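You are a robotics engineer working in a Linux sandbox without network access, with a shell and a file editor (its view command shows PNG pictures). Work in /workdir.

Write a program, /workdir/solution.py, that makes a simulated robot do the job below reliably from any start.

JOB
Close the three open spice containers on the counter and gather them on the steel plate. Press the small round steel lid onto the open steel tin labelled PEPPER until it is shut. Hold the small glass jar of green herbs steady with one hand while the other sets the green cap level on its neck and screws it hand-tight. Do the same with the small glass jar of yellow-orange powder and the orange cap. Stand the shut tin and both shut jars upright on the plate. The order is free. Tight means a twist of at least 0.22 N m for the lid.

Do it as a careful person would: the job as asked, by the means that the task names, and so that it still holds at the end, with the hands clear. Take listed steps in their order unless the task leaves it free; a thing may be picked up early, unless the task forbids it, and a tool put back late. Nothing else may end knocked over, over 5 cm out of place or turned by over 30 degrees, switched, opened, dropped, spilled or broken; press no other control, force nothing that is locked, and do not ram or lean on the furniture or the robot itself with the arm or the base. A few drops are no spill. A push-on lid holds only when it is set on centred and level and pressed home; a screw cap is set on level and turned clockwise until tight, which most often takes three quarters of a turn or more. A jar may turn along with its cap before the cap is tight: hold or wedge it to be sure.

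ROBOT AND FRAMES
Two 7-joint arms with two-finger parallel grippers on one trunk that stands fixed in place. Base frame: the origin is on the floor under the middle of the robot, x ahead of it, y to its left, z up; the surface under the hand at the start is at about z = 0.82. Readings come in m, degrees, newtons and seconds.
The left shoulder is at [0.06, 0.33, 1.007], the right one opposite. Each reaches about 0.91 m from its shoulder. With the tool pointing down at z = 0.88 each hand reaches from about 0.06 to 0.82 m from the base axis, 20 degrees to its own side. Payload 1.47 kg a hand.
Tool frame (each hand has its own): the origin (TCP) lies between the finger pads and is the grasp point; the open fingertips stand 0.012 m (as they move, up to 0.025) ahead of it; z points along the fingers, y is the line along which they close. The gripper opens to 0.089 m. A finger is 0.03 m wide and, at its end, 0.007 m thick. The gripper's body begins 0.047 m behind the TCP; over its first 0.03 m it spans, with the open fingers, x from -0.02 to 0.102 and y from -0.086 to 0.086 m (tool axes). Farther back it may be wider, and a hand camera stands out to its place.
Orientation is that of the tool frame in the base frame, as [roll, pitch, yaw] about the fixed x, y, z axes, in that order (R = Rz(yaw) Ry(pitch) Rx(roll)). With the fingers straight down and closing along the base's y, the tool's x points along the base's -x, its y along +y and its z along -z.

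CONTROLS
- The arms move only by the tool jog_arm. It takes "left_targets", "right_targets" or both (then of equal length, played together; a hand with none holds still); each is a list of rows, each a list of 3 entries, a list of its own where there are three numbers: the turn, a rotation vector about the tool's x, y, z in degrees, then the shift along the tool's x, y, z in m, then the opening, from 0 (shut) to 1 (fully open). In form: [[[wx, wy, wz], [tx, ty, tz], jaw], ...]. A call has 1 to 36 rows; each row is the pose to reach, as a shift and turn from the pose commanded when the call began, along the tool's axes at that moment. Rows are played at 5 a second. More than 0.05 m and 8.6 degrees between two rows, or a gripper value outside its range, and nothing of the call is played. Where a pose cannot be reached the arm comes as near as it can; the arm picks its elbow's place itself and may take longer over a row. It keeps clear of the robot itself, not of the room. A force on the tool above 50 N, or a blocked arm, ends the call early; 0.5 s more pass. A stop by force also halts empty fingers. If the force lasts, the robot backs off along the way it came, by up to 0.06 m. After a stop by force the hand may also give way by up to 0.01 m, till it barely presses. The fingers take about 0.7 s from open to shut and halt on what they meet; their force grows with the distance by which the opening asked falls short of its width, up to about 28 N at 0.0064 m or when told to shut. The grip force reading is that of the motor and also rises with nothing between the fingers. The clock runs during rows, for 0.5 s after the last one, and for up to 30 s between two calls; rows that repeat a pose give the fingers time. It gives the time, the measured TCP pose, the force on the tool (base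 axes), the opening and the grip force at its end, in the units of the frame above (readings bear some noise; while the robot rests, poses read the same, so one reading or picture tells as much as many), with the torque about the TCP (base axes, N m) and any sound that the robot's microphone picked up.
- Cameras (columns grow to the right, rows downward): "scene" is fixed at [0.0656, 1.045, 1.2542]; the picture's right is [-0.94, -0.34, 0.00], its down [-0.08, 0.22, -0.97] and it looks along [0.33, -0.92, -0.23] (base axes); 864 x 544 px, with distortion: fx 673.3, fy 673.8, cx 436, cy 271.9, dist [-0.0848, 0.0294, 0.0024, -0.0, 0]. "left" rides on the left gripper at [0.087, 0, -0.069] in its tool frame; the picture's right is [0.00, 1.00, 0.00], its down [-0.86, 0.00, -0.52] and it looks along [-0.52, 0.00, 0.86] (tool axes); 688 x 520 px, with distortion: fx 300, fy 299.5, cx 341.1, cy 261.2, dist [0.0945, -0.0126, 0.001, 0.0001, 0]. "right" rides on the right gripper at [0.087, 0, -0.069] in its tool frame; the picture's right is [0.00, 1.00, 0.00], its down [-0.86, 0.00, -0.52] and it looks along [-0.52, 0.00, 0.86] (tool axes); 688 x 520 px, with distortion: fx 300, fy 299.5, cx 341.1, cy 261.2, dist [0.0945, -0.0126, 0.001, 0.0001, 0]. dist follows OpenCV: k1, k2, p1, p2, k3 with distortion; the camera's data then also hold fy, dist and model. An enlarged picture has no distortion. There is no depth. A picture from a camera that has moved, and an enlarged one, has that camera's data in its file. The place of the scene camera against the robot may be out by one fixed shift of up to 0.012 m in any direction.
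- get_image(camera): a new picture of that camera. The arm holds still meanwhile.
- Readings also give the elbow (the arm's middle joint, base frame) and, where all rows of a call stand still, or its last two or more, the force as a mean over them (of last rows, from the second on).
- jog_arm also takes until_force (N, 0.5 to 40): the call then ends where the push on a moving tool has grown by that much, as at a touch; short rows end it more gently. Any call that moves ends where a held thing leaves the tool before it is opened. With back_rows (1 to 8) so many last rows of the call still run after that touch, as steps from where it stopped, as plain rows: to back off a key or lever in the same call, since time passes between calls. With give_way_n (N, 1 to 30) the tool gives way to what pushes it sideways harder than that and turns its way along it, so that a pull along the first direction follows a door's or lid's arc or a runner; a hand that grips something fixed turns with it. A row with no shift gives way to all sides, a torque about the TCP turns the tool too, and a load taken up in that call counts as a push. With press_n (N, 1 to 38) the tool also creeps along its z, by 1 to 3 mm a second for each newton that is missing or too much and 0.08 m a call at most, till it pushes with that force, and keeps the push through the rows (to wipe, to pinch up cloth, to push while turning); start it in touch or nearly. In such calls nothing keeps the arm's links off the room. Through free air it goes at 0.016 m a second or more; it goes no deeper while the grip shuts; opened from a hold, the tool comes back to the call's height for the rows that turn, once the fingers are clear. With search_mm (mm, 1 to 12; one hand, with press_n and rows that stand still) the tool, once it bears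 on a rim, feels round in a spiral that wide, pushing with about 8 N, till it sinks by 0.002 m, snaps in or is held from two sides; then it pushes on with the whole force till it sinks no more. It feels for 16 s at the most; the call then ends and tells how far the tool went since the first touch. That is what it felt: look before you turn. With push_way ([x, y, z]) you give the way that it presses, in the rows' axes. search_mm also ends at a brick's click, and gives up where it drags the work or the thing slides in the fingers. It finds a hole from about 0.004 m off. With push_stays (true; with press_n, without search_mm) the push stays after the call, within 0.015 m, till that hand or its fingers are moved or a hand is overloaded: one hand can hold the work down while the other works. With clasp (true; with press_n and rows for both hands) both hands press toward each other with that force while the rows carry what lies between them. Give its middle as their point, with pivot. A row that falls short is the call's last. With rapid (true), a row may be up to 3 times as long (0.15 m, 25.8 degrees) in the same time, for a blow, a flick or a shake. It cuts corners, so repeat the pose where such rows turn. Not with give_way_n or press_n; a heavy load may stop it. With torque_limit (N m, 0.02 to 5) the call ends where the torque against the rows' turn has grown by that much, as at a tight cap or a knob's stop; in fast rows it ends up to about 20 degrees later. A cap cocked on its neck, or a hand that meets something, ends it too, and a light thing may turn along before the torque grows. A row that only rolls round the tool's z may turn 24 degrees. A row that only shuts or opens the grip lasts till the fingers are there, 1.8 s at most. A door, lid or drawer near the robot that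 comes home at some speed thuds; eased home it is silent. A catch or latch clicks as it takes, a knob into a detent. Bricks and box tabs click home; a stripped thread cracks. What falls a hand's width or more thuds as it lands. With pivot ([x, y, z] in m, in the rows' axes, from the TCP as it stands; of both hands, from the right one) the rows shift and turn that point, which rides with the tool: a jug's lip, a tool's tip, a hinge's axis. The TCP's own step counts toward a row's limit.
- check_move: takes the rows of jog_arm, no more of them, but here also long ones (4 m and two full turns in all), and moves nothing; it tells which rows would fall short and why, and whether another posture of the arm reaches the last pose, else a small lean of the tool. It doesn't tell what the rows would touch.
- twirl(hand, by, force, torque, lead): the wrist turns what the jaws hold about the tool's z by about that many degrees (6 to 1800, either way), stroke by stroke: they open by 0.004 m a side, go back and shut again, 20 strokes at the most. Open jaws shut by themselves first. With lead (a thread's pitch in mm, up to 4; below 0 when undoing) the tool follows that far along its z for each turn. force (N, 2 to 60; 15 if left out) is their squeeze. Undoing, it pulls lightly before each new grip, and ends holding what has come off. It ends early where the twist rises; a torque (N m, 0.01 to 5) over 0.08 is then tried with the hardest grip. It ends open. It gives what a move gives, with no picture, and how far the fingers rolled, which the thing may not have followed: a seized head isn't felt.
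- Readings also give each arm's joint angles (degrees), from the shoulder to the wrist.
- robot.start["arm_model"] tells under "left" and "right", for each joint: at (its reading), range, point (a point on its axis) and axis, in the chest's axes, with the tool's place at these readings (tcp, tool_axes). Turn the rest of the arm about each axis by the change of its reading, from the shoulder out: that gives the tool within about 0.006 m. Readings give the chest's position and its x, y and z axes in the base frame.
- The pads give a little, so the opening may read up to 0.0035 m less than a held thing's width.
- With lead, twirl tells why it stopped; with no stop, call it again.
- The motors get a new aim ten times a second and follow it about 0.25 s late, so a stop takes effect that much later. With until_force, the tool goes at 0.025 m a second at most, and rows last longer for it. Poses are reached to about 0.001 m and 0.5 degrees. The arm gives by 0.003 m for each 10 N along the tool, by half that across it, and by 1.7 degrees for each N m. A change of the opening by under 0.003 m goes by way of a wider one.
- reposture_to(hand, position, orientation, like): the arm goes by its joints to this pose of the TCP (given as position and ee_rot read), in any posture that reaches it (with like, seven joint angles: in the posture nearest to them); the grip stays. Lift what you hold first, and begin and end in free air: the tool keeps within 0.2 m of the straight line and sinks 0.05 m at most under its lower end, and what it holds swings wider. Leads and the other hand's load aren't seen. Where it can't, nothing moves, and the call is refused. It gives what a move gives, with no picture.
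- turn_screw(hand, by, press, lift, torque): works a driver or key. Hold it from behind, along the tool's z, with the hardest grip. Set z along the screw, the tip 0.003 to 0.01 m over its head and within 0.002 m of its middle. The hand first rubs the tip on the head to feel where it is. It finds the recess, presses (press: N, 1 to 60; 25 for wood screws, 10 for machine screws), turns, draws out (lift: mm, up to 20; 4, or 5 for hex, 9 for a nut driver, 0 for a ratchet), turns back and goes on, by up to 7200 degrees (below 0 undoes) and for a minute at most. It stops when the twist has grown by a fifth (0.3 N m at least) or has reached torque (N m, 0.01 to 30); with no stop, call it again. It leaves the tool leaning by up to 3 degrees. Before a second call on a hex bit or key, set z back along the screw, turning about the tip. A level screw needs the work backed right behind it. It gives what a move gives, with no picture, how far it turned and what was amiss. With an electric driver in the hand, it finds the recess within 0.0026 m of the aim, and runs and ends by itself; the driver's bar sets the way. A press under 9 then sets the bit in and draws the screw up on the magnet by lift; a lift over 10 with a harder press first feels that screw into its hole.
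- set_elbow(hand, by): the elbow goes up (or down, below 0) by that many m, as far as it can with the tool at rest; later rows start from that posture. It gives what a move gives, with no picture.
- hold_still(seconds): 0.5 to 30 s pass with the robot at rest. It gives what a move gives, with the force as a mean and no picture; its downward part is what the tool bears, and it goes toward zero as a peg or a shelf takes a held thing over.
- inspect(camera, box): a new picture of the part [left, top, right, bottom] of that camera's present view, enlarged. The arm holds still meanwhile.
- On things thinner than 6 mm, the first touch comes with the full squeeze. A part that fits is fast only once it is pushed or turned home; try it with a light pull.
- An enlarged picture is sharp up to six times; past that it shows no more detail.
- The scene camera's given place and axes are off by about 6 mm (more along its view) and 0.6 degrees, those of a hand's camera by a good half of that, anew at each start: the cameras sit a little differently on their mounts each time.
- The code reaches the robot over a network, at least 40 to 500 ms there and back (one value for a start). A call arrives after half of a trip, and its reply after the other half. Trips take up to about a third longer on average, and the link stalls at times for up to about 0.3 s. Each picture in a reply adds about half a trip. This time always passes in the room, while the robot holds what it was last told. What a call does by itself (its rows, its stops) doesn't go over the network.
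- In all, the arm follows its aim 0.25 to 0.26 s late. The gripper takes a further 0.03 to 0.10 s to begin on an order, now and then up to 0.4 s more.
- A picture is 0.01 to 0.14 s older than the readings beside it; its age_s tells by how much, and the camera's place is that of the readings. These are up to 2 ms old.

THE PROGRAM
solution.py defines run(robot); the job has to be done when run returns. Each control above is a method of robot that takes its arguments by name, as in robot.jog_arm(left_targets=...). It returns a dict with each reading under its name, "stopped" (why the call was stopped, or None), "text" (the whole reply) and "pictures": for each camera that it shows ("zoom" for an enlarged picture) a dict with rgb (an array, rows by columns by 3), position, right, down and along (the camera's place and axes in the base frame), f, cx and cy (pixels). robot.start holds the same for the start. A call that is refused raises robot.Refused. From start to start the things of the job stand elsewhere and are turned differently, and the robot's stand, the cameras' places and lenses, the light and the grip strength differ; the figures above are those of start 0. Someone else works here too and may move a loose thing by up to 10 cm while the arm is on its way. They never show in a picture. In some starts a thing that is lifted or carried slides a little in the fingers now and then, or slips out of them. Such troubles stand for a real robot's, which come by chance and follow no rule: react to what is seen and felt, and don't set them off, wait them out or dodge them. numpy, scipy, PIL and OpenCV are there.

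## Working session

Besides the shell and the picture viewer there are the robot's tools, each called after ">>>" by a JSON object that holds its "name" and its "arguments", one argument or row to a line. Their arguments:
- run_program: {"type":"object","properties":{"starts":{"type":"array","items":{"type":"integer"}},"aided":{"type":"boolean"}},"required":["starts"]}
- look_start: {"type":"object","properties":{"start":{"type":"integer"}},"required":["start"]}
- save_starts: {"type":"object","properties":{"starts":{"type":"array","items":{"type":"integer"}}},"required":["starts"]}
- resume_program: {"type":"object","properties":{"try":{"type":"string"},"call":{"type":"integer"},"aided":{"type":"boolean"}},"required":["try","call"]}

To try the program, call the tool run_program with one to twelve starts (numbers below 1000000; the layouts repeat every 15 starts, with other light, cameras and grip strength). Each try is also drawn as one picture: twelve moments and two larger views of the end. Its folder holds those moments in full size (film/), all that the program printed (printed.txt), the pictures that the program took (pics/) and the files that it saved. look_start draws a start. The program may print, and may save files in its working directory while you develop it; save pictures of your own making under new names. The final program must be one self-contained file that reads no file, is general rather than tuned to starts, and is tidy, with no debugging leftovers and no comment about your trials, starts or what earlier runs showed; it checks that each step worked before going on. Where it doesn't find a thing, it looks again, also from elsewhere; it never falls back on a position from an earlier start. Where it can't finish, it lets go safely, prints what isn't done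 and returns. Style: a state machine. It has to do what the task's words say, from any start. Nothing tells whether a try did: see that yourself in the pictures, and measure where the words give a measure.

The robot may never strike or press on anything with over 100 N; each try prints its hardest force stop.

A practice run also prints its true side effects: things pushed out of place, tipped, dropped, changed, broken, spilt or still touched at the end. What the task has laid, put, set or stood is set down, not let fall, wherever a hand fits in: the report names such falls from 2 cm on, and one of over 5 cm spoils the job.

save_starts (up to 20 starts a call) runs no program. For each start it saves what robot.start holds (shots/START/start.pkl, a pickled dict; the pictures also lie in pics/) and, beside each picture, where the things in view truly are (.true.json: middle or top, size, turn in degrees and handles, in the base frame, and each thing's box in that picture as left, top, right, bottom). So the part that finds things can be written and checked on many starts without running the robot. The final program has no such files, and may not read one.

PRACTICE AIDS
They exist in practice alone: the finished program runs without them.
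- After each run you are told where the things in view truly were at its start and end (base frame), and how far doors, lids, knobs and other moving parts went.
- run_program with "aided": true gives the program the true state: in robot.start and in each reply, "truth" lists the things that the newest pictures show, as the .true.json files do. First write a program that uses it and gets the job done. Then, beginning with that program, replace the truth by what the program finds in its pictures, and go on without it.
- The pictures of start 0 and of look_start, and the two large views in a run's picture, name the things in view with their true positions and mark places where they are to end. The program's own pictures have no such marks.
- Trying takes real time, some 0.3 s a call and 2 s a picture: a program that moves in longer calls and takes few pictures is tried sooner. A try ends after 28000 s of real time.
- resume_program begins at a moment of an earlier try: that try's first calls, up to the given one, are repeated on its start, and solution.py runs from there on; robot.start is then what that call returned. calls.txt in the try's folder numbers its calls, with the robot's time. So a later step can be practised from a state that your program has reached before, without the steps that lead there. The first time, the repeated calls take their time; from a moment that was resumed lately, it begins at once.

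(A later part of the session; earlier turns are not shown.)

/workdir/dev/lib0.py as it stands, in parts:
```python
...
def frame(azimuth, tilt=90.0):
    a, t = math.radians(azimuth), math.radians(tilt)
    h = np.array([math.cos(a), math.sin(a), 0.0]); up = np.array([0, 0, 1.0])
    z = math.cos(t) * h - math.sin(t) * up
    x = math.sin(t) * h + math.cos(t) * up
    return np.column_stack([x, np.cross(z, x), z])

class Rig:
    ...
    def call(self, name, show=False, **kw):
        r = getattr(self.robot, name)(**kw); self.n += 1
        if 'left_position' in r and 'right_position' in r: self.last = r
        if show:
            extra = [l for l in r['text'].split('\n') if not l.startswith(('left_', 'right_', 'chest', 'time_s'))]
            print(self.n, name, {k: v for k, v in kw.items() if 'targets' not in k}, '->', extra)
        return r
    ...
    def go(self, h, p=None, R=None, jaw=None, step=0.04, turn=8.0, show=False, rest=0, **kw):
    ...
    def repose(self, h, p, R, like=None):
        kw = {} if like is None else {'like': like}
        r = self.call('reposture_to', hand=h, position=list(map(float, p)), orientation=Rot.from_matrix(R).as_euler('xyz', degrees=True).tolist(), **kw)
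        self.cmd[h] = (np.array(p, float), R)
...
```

View /workdir/pics/m.png

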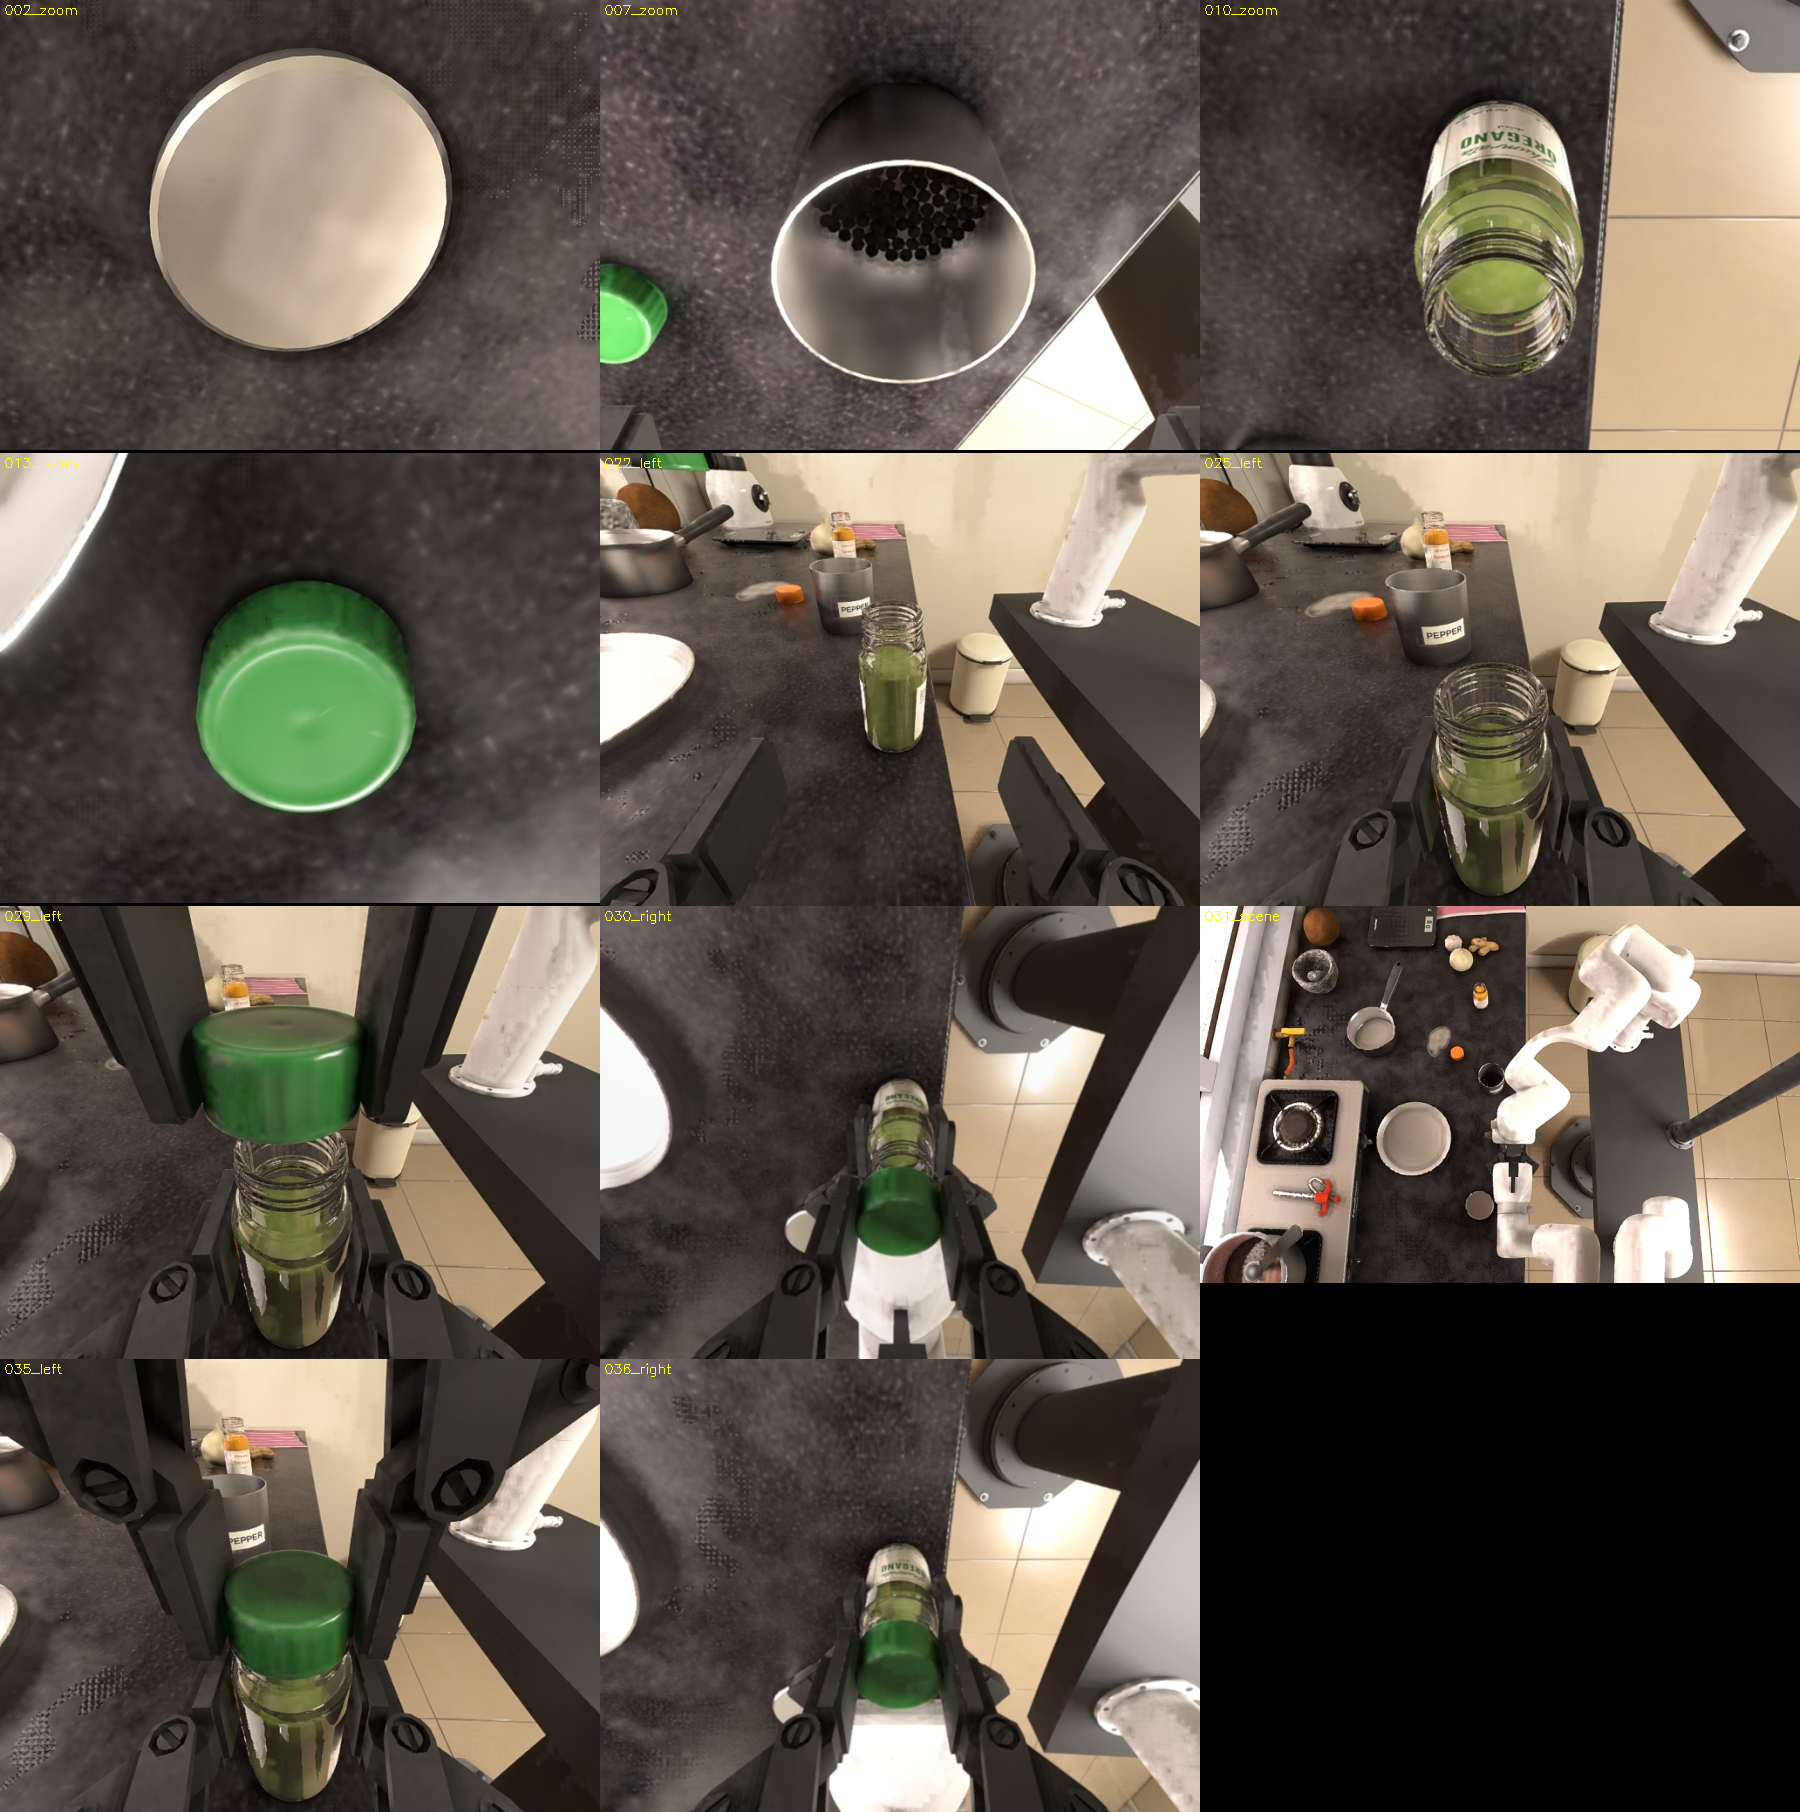

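```bash
cd /workdir && cat > dev/e4.py <<'EOF'

def run(robot):
    g = Rig(robot)
    g.jaw = {'left': 0.0, 'right': 0.0}
    total = 0
    def state(tag):
        r = g.last
        print(g.n, tag, total, 'z', r['right_position'], 'yaw', r['right_ee_rot'][2], 'F', r['right_force'], 'T', r['right_ft_torque'][2], 'LT', r['left_ft_torque'], 'w', r['right_gripper_width'], (r['stopped'] or '')[:90], [l for l in r['text'].split('\n') if not l.startswith(('left', 'right', 'chest', 'time_s', 'stopped'))])
    g.go('right', press_n=6, rest=5); state('press')
    az = -90
    for stroke in range(10):
        while az > -120:
            az -= 15
            r = g.go('right', R=frame(az), press_n=4, torque_limit=0.4, rest=2); total += 15; state('turn')
            if r['stopped']: break
        if r['stopped']: break
        g.go('right', jaw=0.55); az = -60
        g.go('right', R=frame(az), turn=20); g.go('right', jaw=0.0); state('regrip')
    g.call('hold_still', seconds=1); state('hold')
    g.call('get_image', camera='left')
    g.go('right', jaw=0.6); state('open')
    g.call('get_image', camera='left')
EOF
cat dev/lib0.py dev/e4.py > solution.py
```

```text
(no output)
```

>>> {"name": "resume_program", "arguments": {
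  "try": "004_start11",
  "call": 28
}}

```text
start 11: the program ran to its end; ended at 101 s after 39 calls; force stops 0; side effects: spice jar is still touched; picture: runs/005_start11/film.png
truly, at the start (base frame, m): pepper tin middle [0.475, -0.13, 0.857], turned -151.0 degrees; steel dinner plate middle [0.69, 0.04, 0.83], turned -90.0 degrees; spice jar middle [0.413, 0.065, 0.87], turned -9.0 degrees; spice jar middle [0.514, -0.391, 0.87], turned -147.0 degrees; pepper tin lid middle [0.5, 0.22, 0.827], turned -90.0 degrees; lid middle [0.55, -0.02, 0.829], turned -90.0 degrees; lid middle [0.58, -0.22, 0.829], turned -90.0 degrees
truly, at the end (base frame, m): pepper tin middle [0.475, -0.13, 0.857], turned -151.0 degrees; steel dinner plate middle [0.69, 0.04, 0.83], turned -90.0 degrees; spice jar middle [0.413, 0.067, 0.87], turned -16.0 degrees; spice jar middle [0.514, -0.391, 0.87], turned -147.0 degrees; lid middle [0.413, 0.067, 0.915], turned -58.0 degrees; pepper tin lid middle [0.5, 0.22, 0.827], turned -90.0 degrees; lid middle [0.58, -0.22, 0.829], turned -90.0 degrees; right burner knob middle [0.816, 0.059, 0.873], turned to 0.0 degrees (shut 0.0, open 180.0)
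truly, parts that move: right burner knob turns from 0 (shut) to 180 (open) degrees: 0 at the start, 0 to 0 on the way, 0 at the end; lighter button slides from 0 (shut) to 14 (open) mm: -0 at the start, -0 to -0 on the way, -0 at the end; left burner knob turns from 0 (shut) to 180 (open) degrees: 0 at the start, 0 to 0 on the way, 0 at the end; left store cupboard door turns from 0 (shut) to 108 (open) degrees: 0 at the start, 0 to 0 on the way, 0 at the end
yaw -90.2 F [-1.1, -1.5, 5.4] T 0.03 LT [0.03, 0.05, -0.02] w 0.0393  []
9 turn 75 z [0.4136, 0.0651, 0.93] yaw -104.5 F [-1.9, -1.8, 4.0] T 0.02 LT [-0.03, 0.19, -0.02] w 0.0393  []
10 turn 90 z [0.4132, 0.0654, 0.9297] yaw -120.2 F [-0.4, -0.3, 3.6] T 0.02 LT [0.27, 0.05, -0.06] w 0.0393  []
13 regrip 90 z [0.4135, 0.0662, 0.9268] yaw -60.1 F [-0.5, -0.7, 0.7] T -0.01 LT [0.04, 0.0, 0.0] w 0.039  []
14 turn 105 z [0.4136, 0.0663, 0.9266] yaw -75.0 F [-0.3, -1.3, 4.1] T 0.04 LT [0.04, 0.01, -0.01] w 0.039  []
15 turn 120 z [0.4137, 0.0663, 0.9265] yaw -90.1 F [-1.1, -0.7, 3.5] T -0.01 LT [0.01, -0.03, 0.0] w 0.039  []
16 turn 135 z [0.4134, 0.0663, 0.9263] yaw -105.1 F [0.2, 0.2, 3.0] T 0.03 LT [-0.05, -0.11, -0.02] w 0.039  []
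17 turn 150 z [0.4137, 0.0662, 0.9262] yaw -119.8 F [-2.1, 0.1, 4.6] T 0.06 LT [0.01, 0.02, -0.01] w 0.039  []
20 regrip 150 z [0.4131, 0.0659, 0.9245] yaw -60.2 F [-0.5, 0.0, 0.4] T 0.01 LT [0.02, 0.0, -0.01] w 0.0384  []
21 turn 165 z [0.4133, 0.0661, 0.9243] yaw -75.0 F [-0.5, -1.1, 3.3] T 0.03 LT [-0.04, 0.03, -0.03] w 0.0384  []
22 turn 180 z [0.4135, 0.0662, 0.9241] yaw -90.0 F [0.2, 0.0, 3.5] T 0.02 LT [0.16, -0.02, 0.02] w 0.0384  []
23 turn 195 z [0.4136, 0.0661, 0.924] yaw -104.9 F [-0.9, -1.9, 4.6] T 0.02 LT [-0.03, 0.05, -0.03] w 0.0384  []
24 turn 210 z [0.4137, 0.0663, 0.9238] yaw -119.9 F [-0.5, -1.9, 3.1] T 0.04 LT [-0.01, 0.0, -0.04] w 0.0384  []
27 regrip 210 z [0.4133, 0.0656, 0.921] yaw -60.5 F [0.4, 0.2, 0.7] T -0.03 LT [0.02, 0.03, 0.0] w 0.0389  []
28 turn 225 z [0.4135, 0.0658, 0.9208] yaw -75.4 F [-1.8, -1.4, 5.5] T 0.05 LT [-0.03, 0.02, -0.04] w 0.0389  []
29 turn 240 z [0.4135, 0.0659, 0.9206] yaw -89.9 F [-0.7, -1.8, 4.5] T 0.04 LT [0.01, 0.02, 0.01] w 0.0389  []
30 turn 255 z [0.4135, 0.0659, 0.9205] yaw -104.7 F [-1.3, -0.9, 6.3] T 0.24 LT [-0.04, 0.03, -0.18] w 0.0389  []
31 turn 270 z [0.4126, 0.0664, 0.9205] yaw -119.7 F [-0.5, 0.3, 3.8] T 0.31 LT [0.02, 0.05, -0.3] w 0.0389  []
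34 regrip 270 z [0.4135, 0.0655, 0.9195] yaw -60.4 F [0.0, 1.1, 2.6] T 0.02 LT [0.05, 0.07, 0.01] w 0.0388  []
35 turn 285 z [0.4137, 0.0655, 0.9195] yaw -65.7 F [0.7, 0.4, 0.5] T -0.3 LT [-0.06, 0.0, 0.27] w 0.0388 stopped in row 3 (right hand): the torque grew by the amount asked; the commanded pose is  []
36 hold 285 z [0.4135, 0.0656, 0.9195] yaw -65.6 F [1.0, 0.6, 0.3] T -0.28 LT [-0.06, -0.04, 0.28] w 0.0388  []
38 open 285 z [0.4135, 0.0656, 0.9194] yaw -65.1 F [0.2, 0.2, 0.2] T 0.0 LT [-0.02, 0.02, 0.0] w 0.0536  []
```

```bash
cd /workdir && head -8 runs/005_start11/printed.txt | cut -c1-220; tail -12 runs/005_start11/calls.txt; cat > dev/e5.py <<'EOF'

def run(robot):
    g = Rig(robot)
    g.jaw = {'left': 0.0, 'right': 0.0}
    total = 0
    def truth():
        t = g.call('get_image', camera='left')['truth']
        print('   truth', [(x['name'], x['centre'], x['yaw'], x['tilt']) for x in t if 'yaw' in x and abs(x['centre'][0] - 0.413) < 0.02])
    def state(tag):
        r = g.last
        print(g.n, tag, total, r['right_position'][2], 'yaw', r['right_ee_rot'][2], 'F', r['right_force'][2], 'T', r['right_ft_torque'][2], 'LT', r['left_ft_torque'][2], 'w', r['right_gripper_width'], r['right_grip_force'], r['left_grip_force'], (r['stopped'] or ''), [l for l in r['text'].split('\n') if not l.startswith(('left', 'right', 'chest', 'time_s', 'stopped'))])
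    truth()
    p = g.cmd['right'][0].copy(); az = -90
    for stroke in range(3):
        g.go('right', p - [0, 0, 0.001], frame(az - 70), turn=12); total += 70; state('turn'); az = -90
        p[2] -= 0.0007
        g.go('right', jaw=0.55); g.go('right', p, frame(az), turn=20); g.go('right', jaw=0.0); state('regrip'); 
    truth()
    for k in range(16):
        az -= 4; total += 4
        g.go('right', p, frame(az), rest=3); state('fine')
        if k % 4 == 3: truth()
    g.go('right', jaw=0.6); state('open'); truth()
EOF
cat dev/lib0.py dev/e5.py > solution.py
```

```text
1 press 0 z [0.4137, 0.0653, 0.9333] yaw -90.2 F [-1.2, 0.2, 6.4] T -0.02 LT [0.18, -0.09, 0.09] w 0.0387  []
2 turn 15 z [0.4135, 0.0654, 0.9331] yaw -104.9 F [-1.7, -1.7, 3.5] T 0.04 LT [0.01, 0.0, -0.03] w 0.0387  []
3 turn 30 z [0.4133, 0.0657, 0.9327] yaw -119.7 F [-2.7, -2.1, 5.4] T 0.02 LT [0.02, 0.01, -0.01] w 0.0387  []
6 regrip 30 z [0.4137, 0.0649, 0.9305] yaw -60.1 F [0.6, 0.3, 0.0] T 0.03 LT [0.02, -0.01, -0.03] w 0.0393  []
7 turn 45 z [0.4136, 0.0649, 0.9303] yaw -75.2 F [-0.9, -1.1, 3.7] T 0.06 LT [-0.04, 0.06, -0.04] w 0.0393  []
8 turn 60 z [0.4134, 0.0651, 0.9302] yaw -90.2 F [-1.1, -1.5, 5.4] T 0.03 LT [0.03, 0.05, -0.02] w 0.0393  []
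9 turn 75 z [0.4136, 0.0651, 0.93] yaw -104.5 F [-1.9, -1.8, 4.0] T 0.02 LT [-0.03, 0.19, -0.02] w 0.0393  []
10 turn 90 z [0.4132, 0.0654, 0.9297] yaw -120.2 F [-0.4, -0.3, 3.6] T 0.02 LT [0.27, 0.05, -0.06] w 0.0393  []
56 86.9 s jog_arm
57 88.4 s jog_arm
58 90.0 s jog_arm
59 91.5 s jog_arm
60 93.1 s jog_arm
61 94.4 s jog_arm
62 96.0 s jog_arm
63 97.1 s jog_arm
64 98.8 s hold_still
65 99.0 s get_image
66 100.2 s jog_arm
67 100.4 s get_image
```

>>> {"name": "resume_program", "arguments": {
  "try": "004_start11",
  "call": 28,
  "aided": true
}}

```text
start 11: the program ran to its end; ended at 93 s after 36 calls; force stops 0; side effects: spice jar is still touched; picture: runs/006_start11/film.png
truly, at the start (base frame, m): pepper tin middle [0.475, -0.13, 0.857], turned -151.0 degrees; steel dinner plate middle [0.69, 0.04, 0.83], turned -90.0 degrees; spice jar middle [0.413, 0.065, 0.87], turned -9.0 degrees; spice jar middle [0.514, -0.391, 0.87], turned -147.0 degrees; pepper tin lid middle [0.5, 0.22, 0.827], turned -90.0 degrees; lid middle [0.55, -0.02, 0.829], turned -90.0 degrees; lid middle [0.58, -0.22, 0.829], turned -90.0 degrees
truly, at the end (base frame, m): pepper tin middle [0.475, -0.13, 0.857], turned -151.0 degrees; steel dinner plate middle [0.69, 0.04, 0.83], turned -90.0 degrees; spice jar middle [0.414, 0.066, 0.87], turned -14.0 degrees; spice jar middle [0.514, -0.391, 0.87], turned -147.0 degrees; lid middle [0.413, 0.066, 0.915], turned -56.0 degrees; pepper tin lid middle [0.5, 0.22, 0.827], turned -90.0 degrees; lid middle [0.58, -0.22, 0.829], turned -90.0 degrees; right burner knob middle [0.816, 0.059, 0.873], turned to 0.0 degrees (shut 0.0, open 180.0); left store cupboard door middle [0.414, 0.044, 0.47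], turned to 0.0 degrees (shut 0.0, open 108.0)
truly, parts that move: right burner knob turns from 0 (shut) to 180 (open) degrees: 0 at the start, 0 to 0 on the way, 0 at the end; left store cupboard door turns from 0 (shut) to 108 (open) degrees: 0 at the start, 0 to 0 on the way, 0 at the end
   truth [('spice jar', [0.413, 0.066, 0.87], -9.0, 0), ('lid', [0.413, 0.066, 0.918], -144.0, 0)]
2 turn 70 0.9324 yaw -160.0 F 1.4 T 0.08 LT 0.02 w 0.0387 27.1 28.3  []
5 regrip 70 0.9336 yaw -89.7 F 2.8 T -0.02 LT -0.01 w 0.039 28.0 27.9  []
6 turn 140 0.9327 yaw -159.8 F 2.3 T 0.06 LT -0.05 w 0.039 27.8 27.7  []
9 regrip 140 0.9322 yaw -89.7 F 0.5 T 0.01 LT -0.01 w 0.0393 28.0 27.8  []
10 turn 210 0.9314 yaw -159.9 F -0.1 T -0.01 LT -0.02 w 0.0393 27.6 28.0  []
13 regrip 210 0.9312 yaw -89.8 F -0.6 T -0.03 LT -0.01 w 0.0386 27.5 27.3  []
   truth [('spice jar', [0.413, 0.066, 0.87], -9.0, 0), ('lid', [0.413, 0.066, 0.915], 6.0, 0)]
15 fine 214 0.9311 yaw -93.6 F -0.1 T 0.01 LT -0.05 w 0.0386 28.0 27.6  []
16 fine 218 0.9311 yaw -97.8 F 0.5 T 0.02 LT -0.02 w 0.0386 27.8 27.4  []
17 fine 222 0.9311 yaw -101.8 F -0.6 T 0.0 LT -0.01 w 0.0386 28.1 27.3  []
18 fine 226 0.9311 yaw -105.5 F 0.3 T 0.01 LT -0.01 w 0.0386 27.8 27.3  []
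   truth [('spice jar', [0.414, 0.066, 0.87], -9.0, 0), ('lid', [0.414, 0.066, 0.915], -10.0, 0)]
20 fine 230 0.9311 yaw -109.7 F -0.3 T -0.01 LT 0.0 w 0.0386 27.7 27.8  []
21 fine 234 0.9311 yaw -113.9 F 0.3 T 0.03 LT -0.02 w 0.0386 28.1 28.0  []
22 fine 238 0.9314 yaw -117.7 F 0.2 T 0.04 LT -0.05 w 0.0386 27.9 27.0  []
23 fine 242 0.9313 yaw -121.7 F 0.4 T 0.0 LT -0.03 w 0.0386 27.8 27.6  []
   truth [('spice jar', [0.413, 0.066, 0.87], -9.0, 0), ('lid', [0.413, 0.066, 0.915], -26.0, 0)]
25 fine 246 0.9313 yaw -125.7 F -0.3 T 0.08 LT -0.09 w 0.0386 27.5 27.8  []
26 fine 250 0.9312 yaw -129.6 F 0.0 T 0.19 LT -0.12 w 0.0386 27.7 27.6  []
27 fine 254 0.9312 yaw -133.4 F 0.9 T 0.17 LT -0.21 w 0.0386 27.5 27.4  []
28 fine 258 0.9311 yaw -137.4 F 0.5 T 0.33 LT -0.28 w 0.0386 27.9 27.7  []
   truth [('spice jar', [0.413, 0.066, 0.87], -10.0, 0), ('lid', [0.413, 0.066, 0.915], -42.0, 0)]
30 fine 262 0.9311 yaw -141.1 F 0.8 T 0.34 LT -0.3 w 0.0386 28.2 27.4  []
31 fine 266 0.9312 yaw -145.1 F 0.4 T 0.38 LT -0.38 w 0.0386 27.6 28.0  []
32 fine 270 0.931 yaw -149.2 F -0.1 T 0.3 LT -0.34 w 0.0386 27.9 25.4  []
33 fine 274 0.931 yaw -153.1 F -0.1 T 0.41 LT -0.43 w 0.0386 27.2 26.0  []
   truth [('spice jar', [0.413, 0.066, 0.87], -15.0, 0), ('lid', [0.413, 0.066, 0.915], -57.0, 0)]
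35 open 274 0.9313 yaw -153.6 F -0.5 T 0.0 LT -0.02 w 0.053 0.1 26.0  []
   truth [('spice jar', [0.414, 0.066, 0.87], -14.0, 0), ('lid', [0.413, 0.066, 0.915], -56.0, 0)]
```

```bash
cd /workdir; cat runs/006_start11/printed.txt | cut -c1-200 | head -12
```

```text
   truth [('spice jar', [0.413, 0.066, 0.87], -9.0, 0), ('lid', [0.413, 0.066, 0.918], -144.0, 0)]
2 turn 70 0.9324 yaw -160.0 F 1.4 T 0.08 LT 0.02 w 0.0387 27.1 28.3  []
5 regrip 70 0.9336 yaw -89.7 F 2.8 T -0.02 LT -0.01 w 0.039 28.0 27.9  []
6 turn 140 0.9327 yaw -159.8 F 2.3 T 0.06 LT -0.05 w 0.039 27.8 27.7  []
9 regrip 140 0.9322 yaw -89.7 F 0.5 T 0.01 LT -0.01 w 0.0393 28.0 27.8  []
10 turn 210 0.9314 yaw -159.9 F -0.1 T -0.01 LT -0.02 w 0.0393 27.6 28.0  []
13 regrip 210 0.9312 yaw -89.8 F -0.6 T -0.03 LT -0.01 w 0.0386 27.5 27.3  []
   truth [('spice jar', [0.413, 0.066, 0.87], -9.0, 0), ('lid', [0.413, 0.066, 0.915], 6.0, 0)]
15 fine 214 0.9311 yaw -93.6 F -0.1 T 0.01 LT -0.05 w 0.0386 28.0 27.6  []
16 fine 218 0.9311 yaw -97.8 F 0.5 T 0.02 LT -0.02 w 0.0386 27.8 27.4  []
17 fine 222 0.9311 yaw -101.8 F -0.6 T 0.0 LT -0.01 w 0.0386 28.1 27.3  []
18 fine 226 0.9311 yaw -105.5 F 0.3 T 0.01 LT -0.01 w 0.0386 27.8 27.3  []
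```

```bash
cd /workdir && cat > dev/e6.py <<'EOF'

def run(robot):
    g = Rig(robot)
    g.jaw = {'left': 0.0, 'right': 0.0}
    def truth(cam, at):
        t = g.call('get_image', camera=cam)['truth']
        print('   truth', [(x['name'], x['centre'], x['yaw'], x['tilt']) for x in t if 'yaw' in x and np.hypot(x['centre'][0] - at[0], x['centre'][1] - at[1]) < 0.03])
    def state(h, tag):
        r = g.last
        print(g.n, tag, r['time_s'], r[h + '_position'], r[h + '_ee_rot'], 'F', r[h + '_force'], 'T', r[h + '_ft_torque'], 'w', r[h + '_gripper_width'], [l[:150] for l in r['text'].split('\n') if not l.startswith(('left', 'right', 'chest', 'time_s', 'stopped in row'))])
    jar = np.array([0.4132, 0.0657])
    for off in (0.005, 0.0035, 0.0025, 0.0015):
        g.go('right', [jar[0], jar[1] - off, 0.952], frame(-90), rest=1)
        g.go('right', [jar[0], jar[1] - off, 0.928], step=0.002, until_force=3); state('right', off)
        if g.last['right_position'][2] < 0.938: break
    truth('left', jar)
    g.go('right', jaw=0.7); g.go('right', [*jar, 1.05]); g.go('right', [0.4, -0.3, 1.1], frame(0))
    g.go('left', jaw=1.0); truth('left', jar)
    g.go('left', [0.413, 0.16, 0.89]); g.go('left', [0.413, 0.16, 1.05])
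    tin = np.array([0.475, -0.13]); lid = np.array([0.5, 0.22])
    g.repose('left', [*lid, 1.05], frame(0))
    g.go('left', [*lid, 0.87]); g.go('left', [*lid, 0.8385], step=0.004, until_force=4); state('left', 'at lid')
    g.go('left', jaw=0.0); state('left', 'grip')
    g.go('left', [*lid, 1.0]); g.go('left', [*tin, 1.0]); g.go('left', [*tin, 0.925]); truth('left', tin)
    for off in (0.005, 0.0035, 0.0025, 0.0015):
        g.go('left', [tin[0] + off, tin[1], 0.92], rest=1)
        g.go('left', [tin[0] + off, tin[1], 0.895], step=0.002, until_force=3); state('left', off)
        truth('left', tin)
        if g.last['left_position'][2] < 0.9105: break
    for f in (8, 16, 24, 34):
        g.go('left', press_n=f, rest=6); state('left', f'press {f}')
    truth('left', tin)
    g.call('hold_still', seconds=1); state('left', 'still')
    g.go('left', g.cmd['left'][0] + [0, 0, 0.015], step=0.005, rest=4); state('left', 'lifted'); truth('left', tin)
EOF
cat dev/lib0.py dev/e6.py > solution.py
```

```text
(no output)
```

>>> {"name": "resume_program", "arguments": {
  "try": "004_start11",
  "call": 22,
  "aided": true
}}

```text
start 11: the program ran to its end; ended at 107 s after 42 calls; force stops 0; side effects: pepper tin is still touched; pepper tin/cap is still touched; picture: runs/007_start11/film.png
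truly, at the start (base frame, m): pepper tin middle [0.475, -0.13, 0.857], turned -151.0 degrees; steel dinner plate middle [0.69, 0.04, 0.83], turned -90.0 degrees; spice jar middle [0.413, 0.065, 0.87], turned -9.0 degrees; spice jar middle [0.514, -0.391, 0.87], turned -147.0 degrees; pepper tin lid middle [0.5, 0.22, 0.827], turned -90.0 degrees; lid middle [0.55, -0.02, 0.829], turned -90.0 degrees; lid middle [0.58, -0.22, 0.829], turned -90.0 degrees
truly, at the end (base frame, m): pepper tin middle [0.475, -0.131, 0.858], turned -159.0 degrees; steel dinner plate middle [0.69, 0.04, 0.83], turned -90.0 degrees; spice jar middle [0.413, 0.065, 0.87], turned -9.0 degrees; spice jar middle [0.514, -0.391, 0.87], turned -147.0 degrees; pepper tin lid middle [0.478, -0.132, 0.899], turned -104.0 degrees; lid middle [0.58, -0.22, 0.829], turned -90.0 degrees; lid middle [0.413, 0.065, 0.917], turned -144.0 degrees; milk pan middle [0.8, -0.34, 0.869], turned -110.0 degrees; onion middle [0.58, -0.53, 0.859], turned -90.0 degrees; right burner knob middle [0.816, 0.059, 0.873], turned to 0.0 degrees (shut 0.0, open 180.0); ginger root middle [0.51, -0.59, 0.834], turned -10.0 degrees; right store cupboard door middle [0.414, -0.265, 0.47], turned to 0.0 degrees (shut 0.0, open 108.0); garlic bulb middle [0.61, -0.6, 0.846], turned -50.0 degrees
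truly, parts that move: right burner knob turns from 0 (shut) to 180 (open) degrees: 0 at the start, 0 to 0 on the way, 0 at the end; lighter button slides from 0 (shut) to 14 (open) mm: -0 at the start, -0 to -0 on the way, -0 at the end; left burner knob turns from 0 (shut) to 180 (open) degrees: 0 at the start, 0 to 0 on the way, 0 at the end; left store cupboard door turns from 0 (shut) to 108 (open) degrees: 0 at the start, 0 to 0 on the way, 0 at the end; right pot cupboard door turns from 0 (shut) to 108 (open) degrees: 0 at the start, 0 to 0 on the way, 0 at the end; right store cupboard door turns from 0 (shut) to 108 (open) degrees: 0 at the start, 0 to 0 on the way, 0 at the end
0] T [-0.02, 0.02, -0.02] w 0.0387 []
6 0.0025 51.9 [0.4127, 0.0637, 0.9331] [-180.0, 0.1, -90.2] F [0.4, -0.3, 0.4] T [0.03, 0.0, 0.01] w 0.0387 []
   truth [('spice jar', [0.413, 0.064, 0.87], -9.0, 0), ('lid', [0.413, 0.064, 0.918], -144.0, 0)]
   truth [('spice jar', [0.413, 0.065, 0.87], -9.0, 0), ('lid', [0.413, 0.065, 0.917], -144.0, 0)]
17 at lid 70.7 [0.5004, 0.2196, 0.8378] [180.0, 0.2, 0.0] F [-0.5, 0.6, 0.0] T [0.01, 0.0, -0.01] w 0.0885 []
18 grip 72.5 [0.5004, 0.2197, 0.8379] [180.0, 0.2, 0.0] F [-0.5, 0.6, -0.1] T [-0.03, 0.0, 0.02] w 0.079 []
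   truth [('pepper tin', [0.475, -0.13, 0.857], -151.0, 0), ('pepper tin lid', [0.473, -0.13, 0.914], -96.0, 0)]
24 0.005 83.0 [0.4792, -0.1305, 0.9123] [180.0, 0.0, 0.1] F [-0.1, -0.5, -0.2] T [-0.01, 0.0, 0.01] w 0.0787 []
   truth [('pepper tin', [0.475, -0.13, 0.857], -151.0, 0), ('pepper tin lid', [0.479, -0.13, 0.902], -96.0, 0)]
27 0.0035 86.3 [0.4791, -0.1299, 0.9122] [180.0, 0.0, 0.1] F [0.3, 0.1, 0.4] T [-0.01, 0.03, 0.01] w 0.0787 []
   truth [('pepper tin', [0.475, -0.13, 0.857], -151.0, 0), ('pepper tin lid', [0.479, -0.13, 0.902], -96.0, 0)]
30 0.0025 89.7 [0.4776, -0.1301, 0.9121] [180.0, 0.0, 0.1] F [0.0, 0.0, 1.1] T [-0.01, 0.02, -0.03] w 0.0787 []
   truth [('pepper tin', [0.475, -0.13, 0.857], -151.0, 0), ('pepper tin lid', [0.477, -0.13, 0.902], -96.0, 0)]
33 0.0015 93.2 [0.4763, -0.1303, 0.9121] [180.0, 0.0, 0.1] F [0.1, -0.6, 0.6] T [-0.01, 0.0, 0.03] w 0.0787 []
   truth [('pepper tin', [0.475, -0.13, 0.857], -152.0, 0), ('pepper tin lid', [0.476, -0.13, 0.902], -96.0, 0)]
35 press 8 95.5 [0.4766, -0.1306, 0.9115] [-179.8, -0.2, 0.1] F [0.5, 0.2, 7.1] T [0.24, 0.01, 0.02] w 0.0787 []
36 press 16 97.6 [0.4774, -0.131, 0.9044] [-180.0, -0.4, 0.4] F [-0.2, 1.0, 10.8] T [0.18, -0.02, 0.16] w 0.0788 []
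37 press 24 99.7 [0.4774, -0.1314, 0.8811] [179.8, -0.4, 0.4] F [-0.6, 0.6, 12.5] T [0.13, 0.02, 0.19] w 0.0784 []
38 press 34 101.8 [0.4782, -0.1312, 0.871] [-179.9, -0.8, 0.5] F [-4.7, 11.4, 34.1] T [0.61, 0.17, 0.14] w 0.0771 []
   truth [('pepper tin', [0.475, -0.131, 0.857], -159.0, 0), ('pepper tin lid', [0.478, -0.132, 0.899], -104.0, 14)]
40 still 103.8 [0.4789, -0.1319, 0.8709] [-179.8, -0.9, 0.4] F [-3.0, 9.2, 33.1] T [0.65, 0.11, 0.07] w 0.0771 []
41 lifted 106.5 [0.478, -0.1316, 0.871] [-179.6, -0.5, 0.1] F [0.6, -0.8, 10.7] T [0.33, -0.13, -0.02] w 0.0769 []
   truth [('pepper tin', [0.475, -0.131, 0.858], -159.0, 0), ('pepper tin lid', [0.478, -0.132, 0.899], -104.0, 14)]
```

```bash
cd /workdir; cat runs/007_start11/printed.txt | cut -c1-250 | head -12
```

```text
2 0.005 44.8 [0.4119, 0.0619, 0.9446] [-180.0, 0.1, -89.7] F [-0.3, 0.0, 0.7] T [-0.01, 0.03, -0.02] w 0.0387 []
4 0.0035 47.7 [0.4129, 0.0622, 0.9446] [-180.0, 0.0, -90.2] F [-1.0, -0.4, 0.0] T [-0.02, 0.02, -0.02] w 0.0387 []
6 0.0025 51.9 [0.4127, 0.0637, 0.9331] [-180.0, 0.1, -90.2] F [0.4, -0.3, 0.4] T [0.03, 0.0, 0.01] w 0.0387 []
   truth [('spice jar', [0.413, 0.064, 0.87], -9.0, 0), ('lid', [0.413, 0.064, 0.918], -144.0, 0)]
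   truth [('spice jar', [0.413, 0.065, 0.87], -9.0, 0), ('lid', [0.413, 0.065, 0.917], -144.0, 0)]
17 at lid 70.7 [0.5004, 0.2196, 0.8378] [180.0, 0.2, 0.0] F [-0.5, 0.6, 0.0] T [0.01, 0.0, -0.01] w 0.0885 []
18 grip 72.5 [0.5004, 0.2197, 0.8379] [180.0, 0.2, 0.0] F [-0.5, 0.6, -0.1] T [-0.03, 0.0, 0.02] w 0.079 []
   truth [('pepper tin', [0.475, -0.13, 0.857], -151.0, 0), ('pepper tin lid', [0.473, -0.13, 0.914], -96.0, 0)]
24 0.005 83.0 [0.4792, -0.1305, 0.9123] [180.0, 0.0, 0.1] F [-0.1, -0.5, -0.2] T [-0.01, 0.0, 0.01] w 0.0787 []
   truth [('pepper tin', [0.475, -0.13, 0.857], -151.0, 0), ('pepper tin lid', [0.479, -0.13, 0.902], -96.0, 0)]
27 0.0035 86.3 [0.4791, -0.1299, 0.9122] [180.0, 0.0, 0.1] F [0.3, 0.1, 0.4] T [-0.01, 0.03, 0.01] w 0.0787 []
   truth [('pepper tin', [0.475, -0.13, 0.857], -151.0, 0), ('pepper tin lid', [0.479, -0.13, 0.902], -96.0, 0)]
```

```bash
cd /workdir; sed -n 42,47p runs/007_start11/calls.txt; cat > dev/e7.py <<'EOF'

def run(robot):
    g = Rig(robot)
    g.jaw = {'left': 0.0, 'right': 0.7}
    def truth(cam, at):
        t = g.call('get_image', camera=cam)['truth']
        print('   truth', [(x['name'], x['centre'], x['yaw'], x['tilt']) for x in t if 'yaw' in x and np.hypot(x['centre'][0] - at[0], x['centre'][1] - at[1]) < 0.03])
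    def state(h, tag):
        r = g.last
        print(g.n, tag, r['time_s'], r[h + '_position'], r[h + '_ee_rot'], 'F', r[h + '_force'], 'T', r[h + '_ft_torque'], 'w', r[h + '_gripper_width'], [l[:250] for l in r['text'].split('\n') if not l.startswith(('left', 'right', 'chest', 'time_s', 'stopped in row'))])
    tin = np.array([0.475, -0.13])
    aim = np.array([tin[0] + 0.003, tin[1], 0.917])
    g.go('left', aim, frame(0), rest=1); state('left', 'hover')
    g.call('get_image', camera='left')
    g.go('left', aim - [0, 0, 0.02], step=0.002, until_force=2); state('left', 'touch')
    r = g.go('left', press_n=10, search_mm=4, rest=3); state('left', 'search'); truth('left', tin)
    g.go('left', jaw=1.0); state('left', 'open'); truth('left', tin)
    p = g.cmd['left'][0].copy()
    g.go('left', [p[0], p[1], 0.94]); g.go('left', jaw=0.3)
    g.go('left', [p[0], p[1], 0.91], step=0.002, until_force=3); state('left', 'touch top')
    for f in (8, 14, 20, 28, 36):
        g.go('left', press_n=f, rest=4); state('left', f'press {f}')
    g.go('left', [p[0], p[1], 0.96]); truth('left', tin)
    g.go('left', jaw=1.0); g.go('left', [p[0], p[1], 0.895], step=0.01, until_force=4); g.go('left', jaw=0.0); state('left', 'grip')
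    g.call('hold_still', seconds=1); state('left', 'still')
    g.go('left', g.cmd['left'][0] + [0, 0, 0.015], step=0.005, rest=4); state('left', 'lifted'); truth('left', tin)
EOF
cat dev/lib0.py dev/e7.py > solution.py
```

```text
42 77.7 s jog_arm
43 79.5 s jog_arm
44 79.8 s get_image
45 81.0 s jog_arm
46 83.0 s jog_arm
47 83.2 s get_image
```

>>> {"name": "resume_program", "arguments": {
  "try": "007_start11",
  "call": 43,
  "aided": true
}}

```text
start 11: the program ran to its end; ended at 118 s after 23 calls; force stops 0; side effects: pepper tin/cap is still touched; picture: runs/008_start11/film.png
truly, at the start (base frame, m): pepper tin middle [0.475, -0.13, 0.857], turned -151.0 degrees; steel dinner plate middle [0.69, 0.04, 0.83], turned -90.0 degrees; spice jar middle [0.413, 0.065, 0.87], turned -9.0 degrees; spice jar middle [0.514, -0.391, 0.87], turned -147.0 degrees; pepper tin lid middle [0.5, 0.22, 0.827], turned -90.0 degrees; lid middle [0.55, -0.02, 0.829], turned -90.0 degrees; lid middle [0.58, -0.22, 0.829], turned -90.0 degrees
truly, at the end (base frame, m): pepper tin middle [0.471, -0.131, 0.872], turned -149.0 degrees; steel dinner plate middle [0.69, 0.04, 0.83], turned -90.0 degrees; spice jar middle [0.413, 0.065, 0.87], turned -9.0 degrees; spice jar middle [0.514, -0.391, 0.87], turned -147.0 degrees; pepper tin lid middle [0.471, -0.131, 0.906], turned -89.0 degrees; lid middle [0.58, -0.22, 0.829], turned -90.0 degrees; lid middle [0.413, 0.065, 0.917], turned -144.0 degrees; onion middle [0.58, -0.53, 0.859], turned -90.0 degrees; milk pan middle [0.8, -0.34, 0.869], turned -110.0 degrees; right burner knob middle [0.816, 0.059, 0.873], turned to 0.0 degrees (shut 0.0, open 180.0); ginger root middle [0.51,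 -0.59, 0.834], turned -10.0 degrees; garlic bulb middle [0.61, -0.6, 0.846], turned -50.0 degrees
truly, parts that move: right burner knob turns from 0 (shut) to 180 (open) degrees: 0 at the start, 0 to 0 on the way, 0 at the end; lighter button slides from 0 (shut) to 14 (open) mm: -0 at the start, -0 to -0 on the way, -0 at the end; left burner knob turns from 0 (shut) to 180 (open) degrees: 0 at the start, 0 to 0 on the way, 0 at the end
1 hover 79.1 [0.4777, -0.1305, 0.9169] [180.0, 0.0, 0.1] F [-0.6, -0.5, 0.0] T [-0.01, 0.01, 0.0] w 0.079 []
3 touch 81.0 [0.478, -0.1305, 0.9127] [180.0, 0.0, 0.1] F [0.0, -0.1, 0.3] T [-0.03, 0.0, 0.02] w 0.079 []
4 search 92.0 [0.4732, -0.1321, 0.9003] [-179.7, -0.3, 1.0] F [-0.7, 0.3, 1.2] T [-0.02, 0.0, 0.02] w 0.079 ['the left tool went since the first touch: [-0.0048, -0.0009, -0.0121]']
   truth [('pepper tin', [0.472, -0.132, 0.858], -148.0, 0), ('pepper tin lid', [0.473, -0.132, 0.893], -88.0, 0)]
6 open 93.4 [0.4731, -0.1322, 0.9003] [-179.7, -0.4, 1.0] F [-0.5, 0.8, 0.4] T [-0.02, 0.03, 0.02] w 0.0888 []
   truth [('pepper tin', [0.472, -0.132, 0.857], -148.0, 0), ('pepper tin lid', [0.472, -0.132, 0.892], -88.0, 0)]
10 touch top 98.7 [0.4736, -0.132, 0.9248] [-179.8, -0.3, 0.9] F [0.8, 0.5, 0.5] T [-0.04, 0.02, 0.01] w 0.0269 []
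11 press 8 100.5 [0.4737, -0.1323, 0.9244] [-179.9, -0.4, 0.9] F [-0.4, 1.8, 7.6] T [0.09, 0.07, -0.03] w 0.0269 []
12 press 14 102.2 [0.4736, -0.1327, 0.9231] [-179.9, -0.5, 0.9] F [-1.6, 3.8, 13.8] T [0.17, 0.09, 0.01] w 0.0274 ['heard: snap']
13 press 20 103.9 [0.4739, -0.1331, 0.9229] [-179.8, -0.6, 1.0] F [-3.0, 4.7, 19.9] T [0.35, 0.23, -0.03] w 0.028 []
14 press 28 105.6 [0.4741, -0.1336, 0.9228] [-179.9, -0.6, 1.0] F [-4.0, 5.7, 29.0] T [0.48, 0.36, -0.01] w 0.0285 []
15 press 36 107.3 [0.4745, -0.1342, 0.9225] [-179.8, -0.6, 1.0] F [-5.5, 9.4, 35.8] T [0.64, 0.43, 0.01] w 0.029 []
   truth [('pepper tin', [0.472, -0.132, 0.857], -149.0, 0), ('pepper tin lid', [0.472, -0.132, 0.891], -89.0, 0)]
20 grip 114.0 [0.4738, -0.131, 0.8957] [-179.8, -0.4, 0.9] F [0.3, -1.2, 1.0] T [0.02, 0.02, 0.02] w 0.0789 []
21 still 115.7 [0.4738, -0.131, 0.8957] [-179.8, -0.4, 0.9] F [0.2, 0.5, 0.7] T [-0.02, 0.01, 0.05] w 0.0789 []
22 lifted 117.9 [0.473, -0.1313, 0.9104] [-179.8, -0.4, 0.9] F [0.1, 0.2, -2.0] T [0.02, 0.0, 0.04] w 0.0789 []
   truth [('pepper tin', [0.471, -0.131, 0.872], -149.0, 0), ('pepper tin lid', [0.471, -0.131, 0.906], -89.0, 0)]
```

```bash
cd /workdir; cat runs/008_start11/printed.txt | cut -c1-450 | head -8
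```

```text
1 hover 79.1 [0.4777, -0.1305, 0.9169] [180.0, 0.0, 0.1] F [-0.6, -0.5, 0.0] T [-0.01, 0.01, 0.0] w 0.079 []
3 touch 81.0 [0.478, -0.1305, 0.9127] [180.0, 0.0, 0.1] F [0.0, -0.1, 0.3] T [-0.03, 0.0, 0.02] w 0.079 []
4 search 92.0 [0.4732, -0.1321, 0.9003] [-179.7, -0.3, 1.0] F [-0.7, 0.3, 1.2] T [-0.02, 0.0, 0.02] w 0.079 ['the left tool went since the first touch: [-0.0048, -0.0009, -0.0121]']
   truth [('pepper tin', [0.472, -0.132, 0.858], -148.0, 0), ('pepper tin lid', [0.473, -0.132, 0.893], -88.0, 0)]
6 open 93.4 [0.4731, -0.1322, 0.9003] [-179.7, -0.4, 1.0] F [-0.5, 0.8, 0.4] T [-0.02, 0.03, 0.02] w 0.0888 []
   truth [('pepper tin', [0.472, -0.132, 0.857], -148.0, 0), ('pepper tin lid', [0.472, -0.132, 0.892], -88.0, 0)]
10 touch top 98.7 [0.4736, -0.132, 0.9248] [-179.8, -0.3, 0.9] F [0.8, 0.5, 0.5] T [-0.04, 0.02, 0.01] w 0.0269 []
11 press 8 100.5 [0.4737, -0.1323, 0.9244] [-179.9, -0.4, 0.9] F [-0.4, 1.8, 7.6] T [0.09, 0.07, -0.03] w 0.0269 []
```

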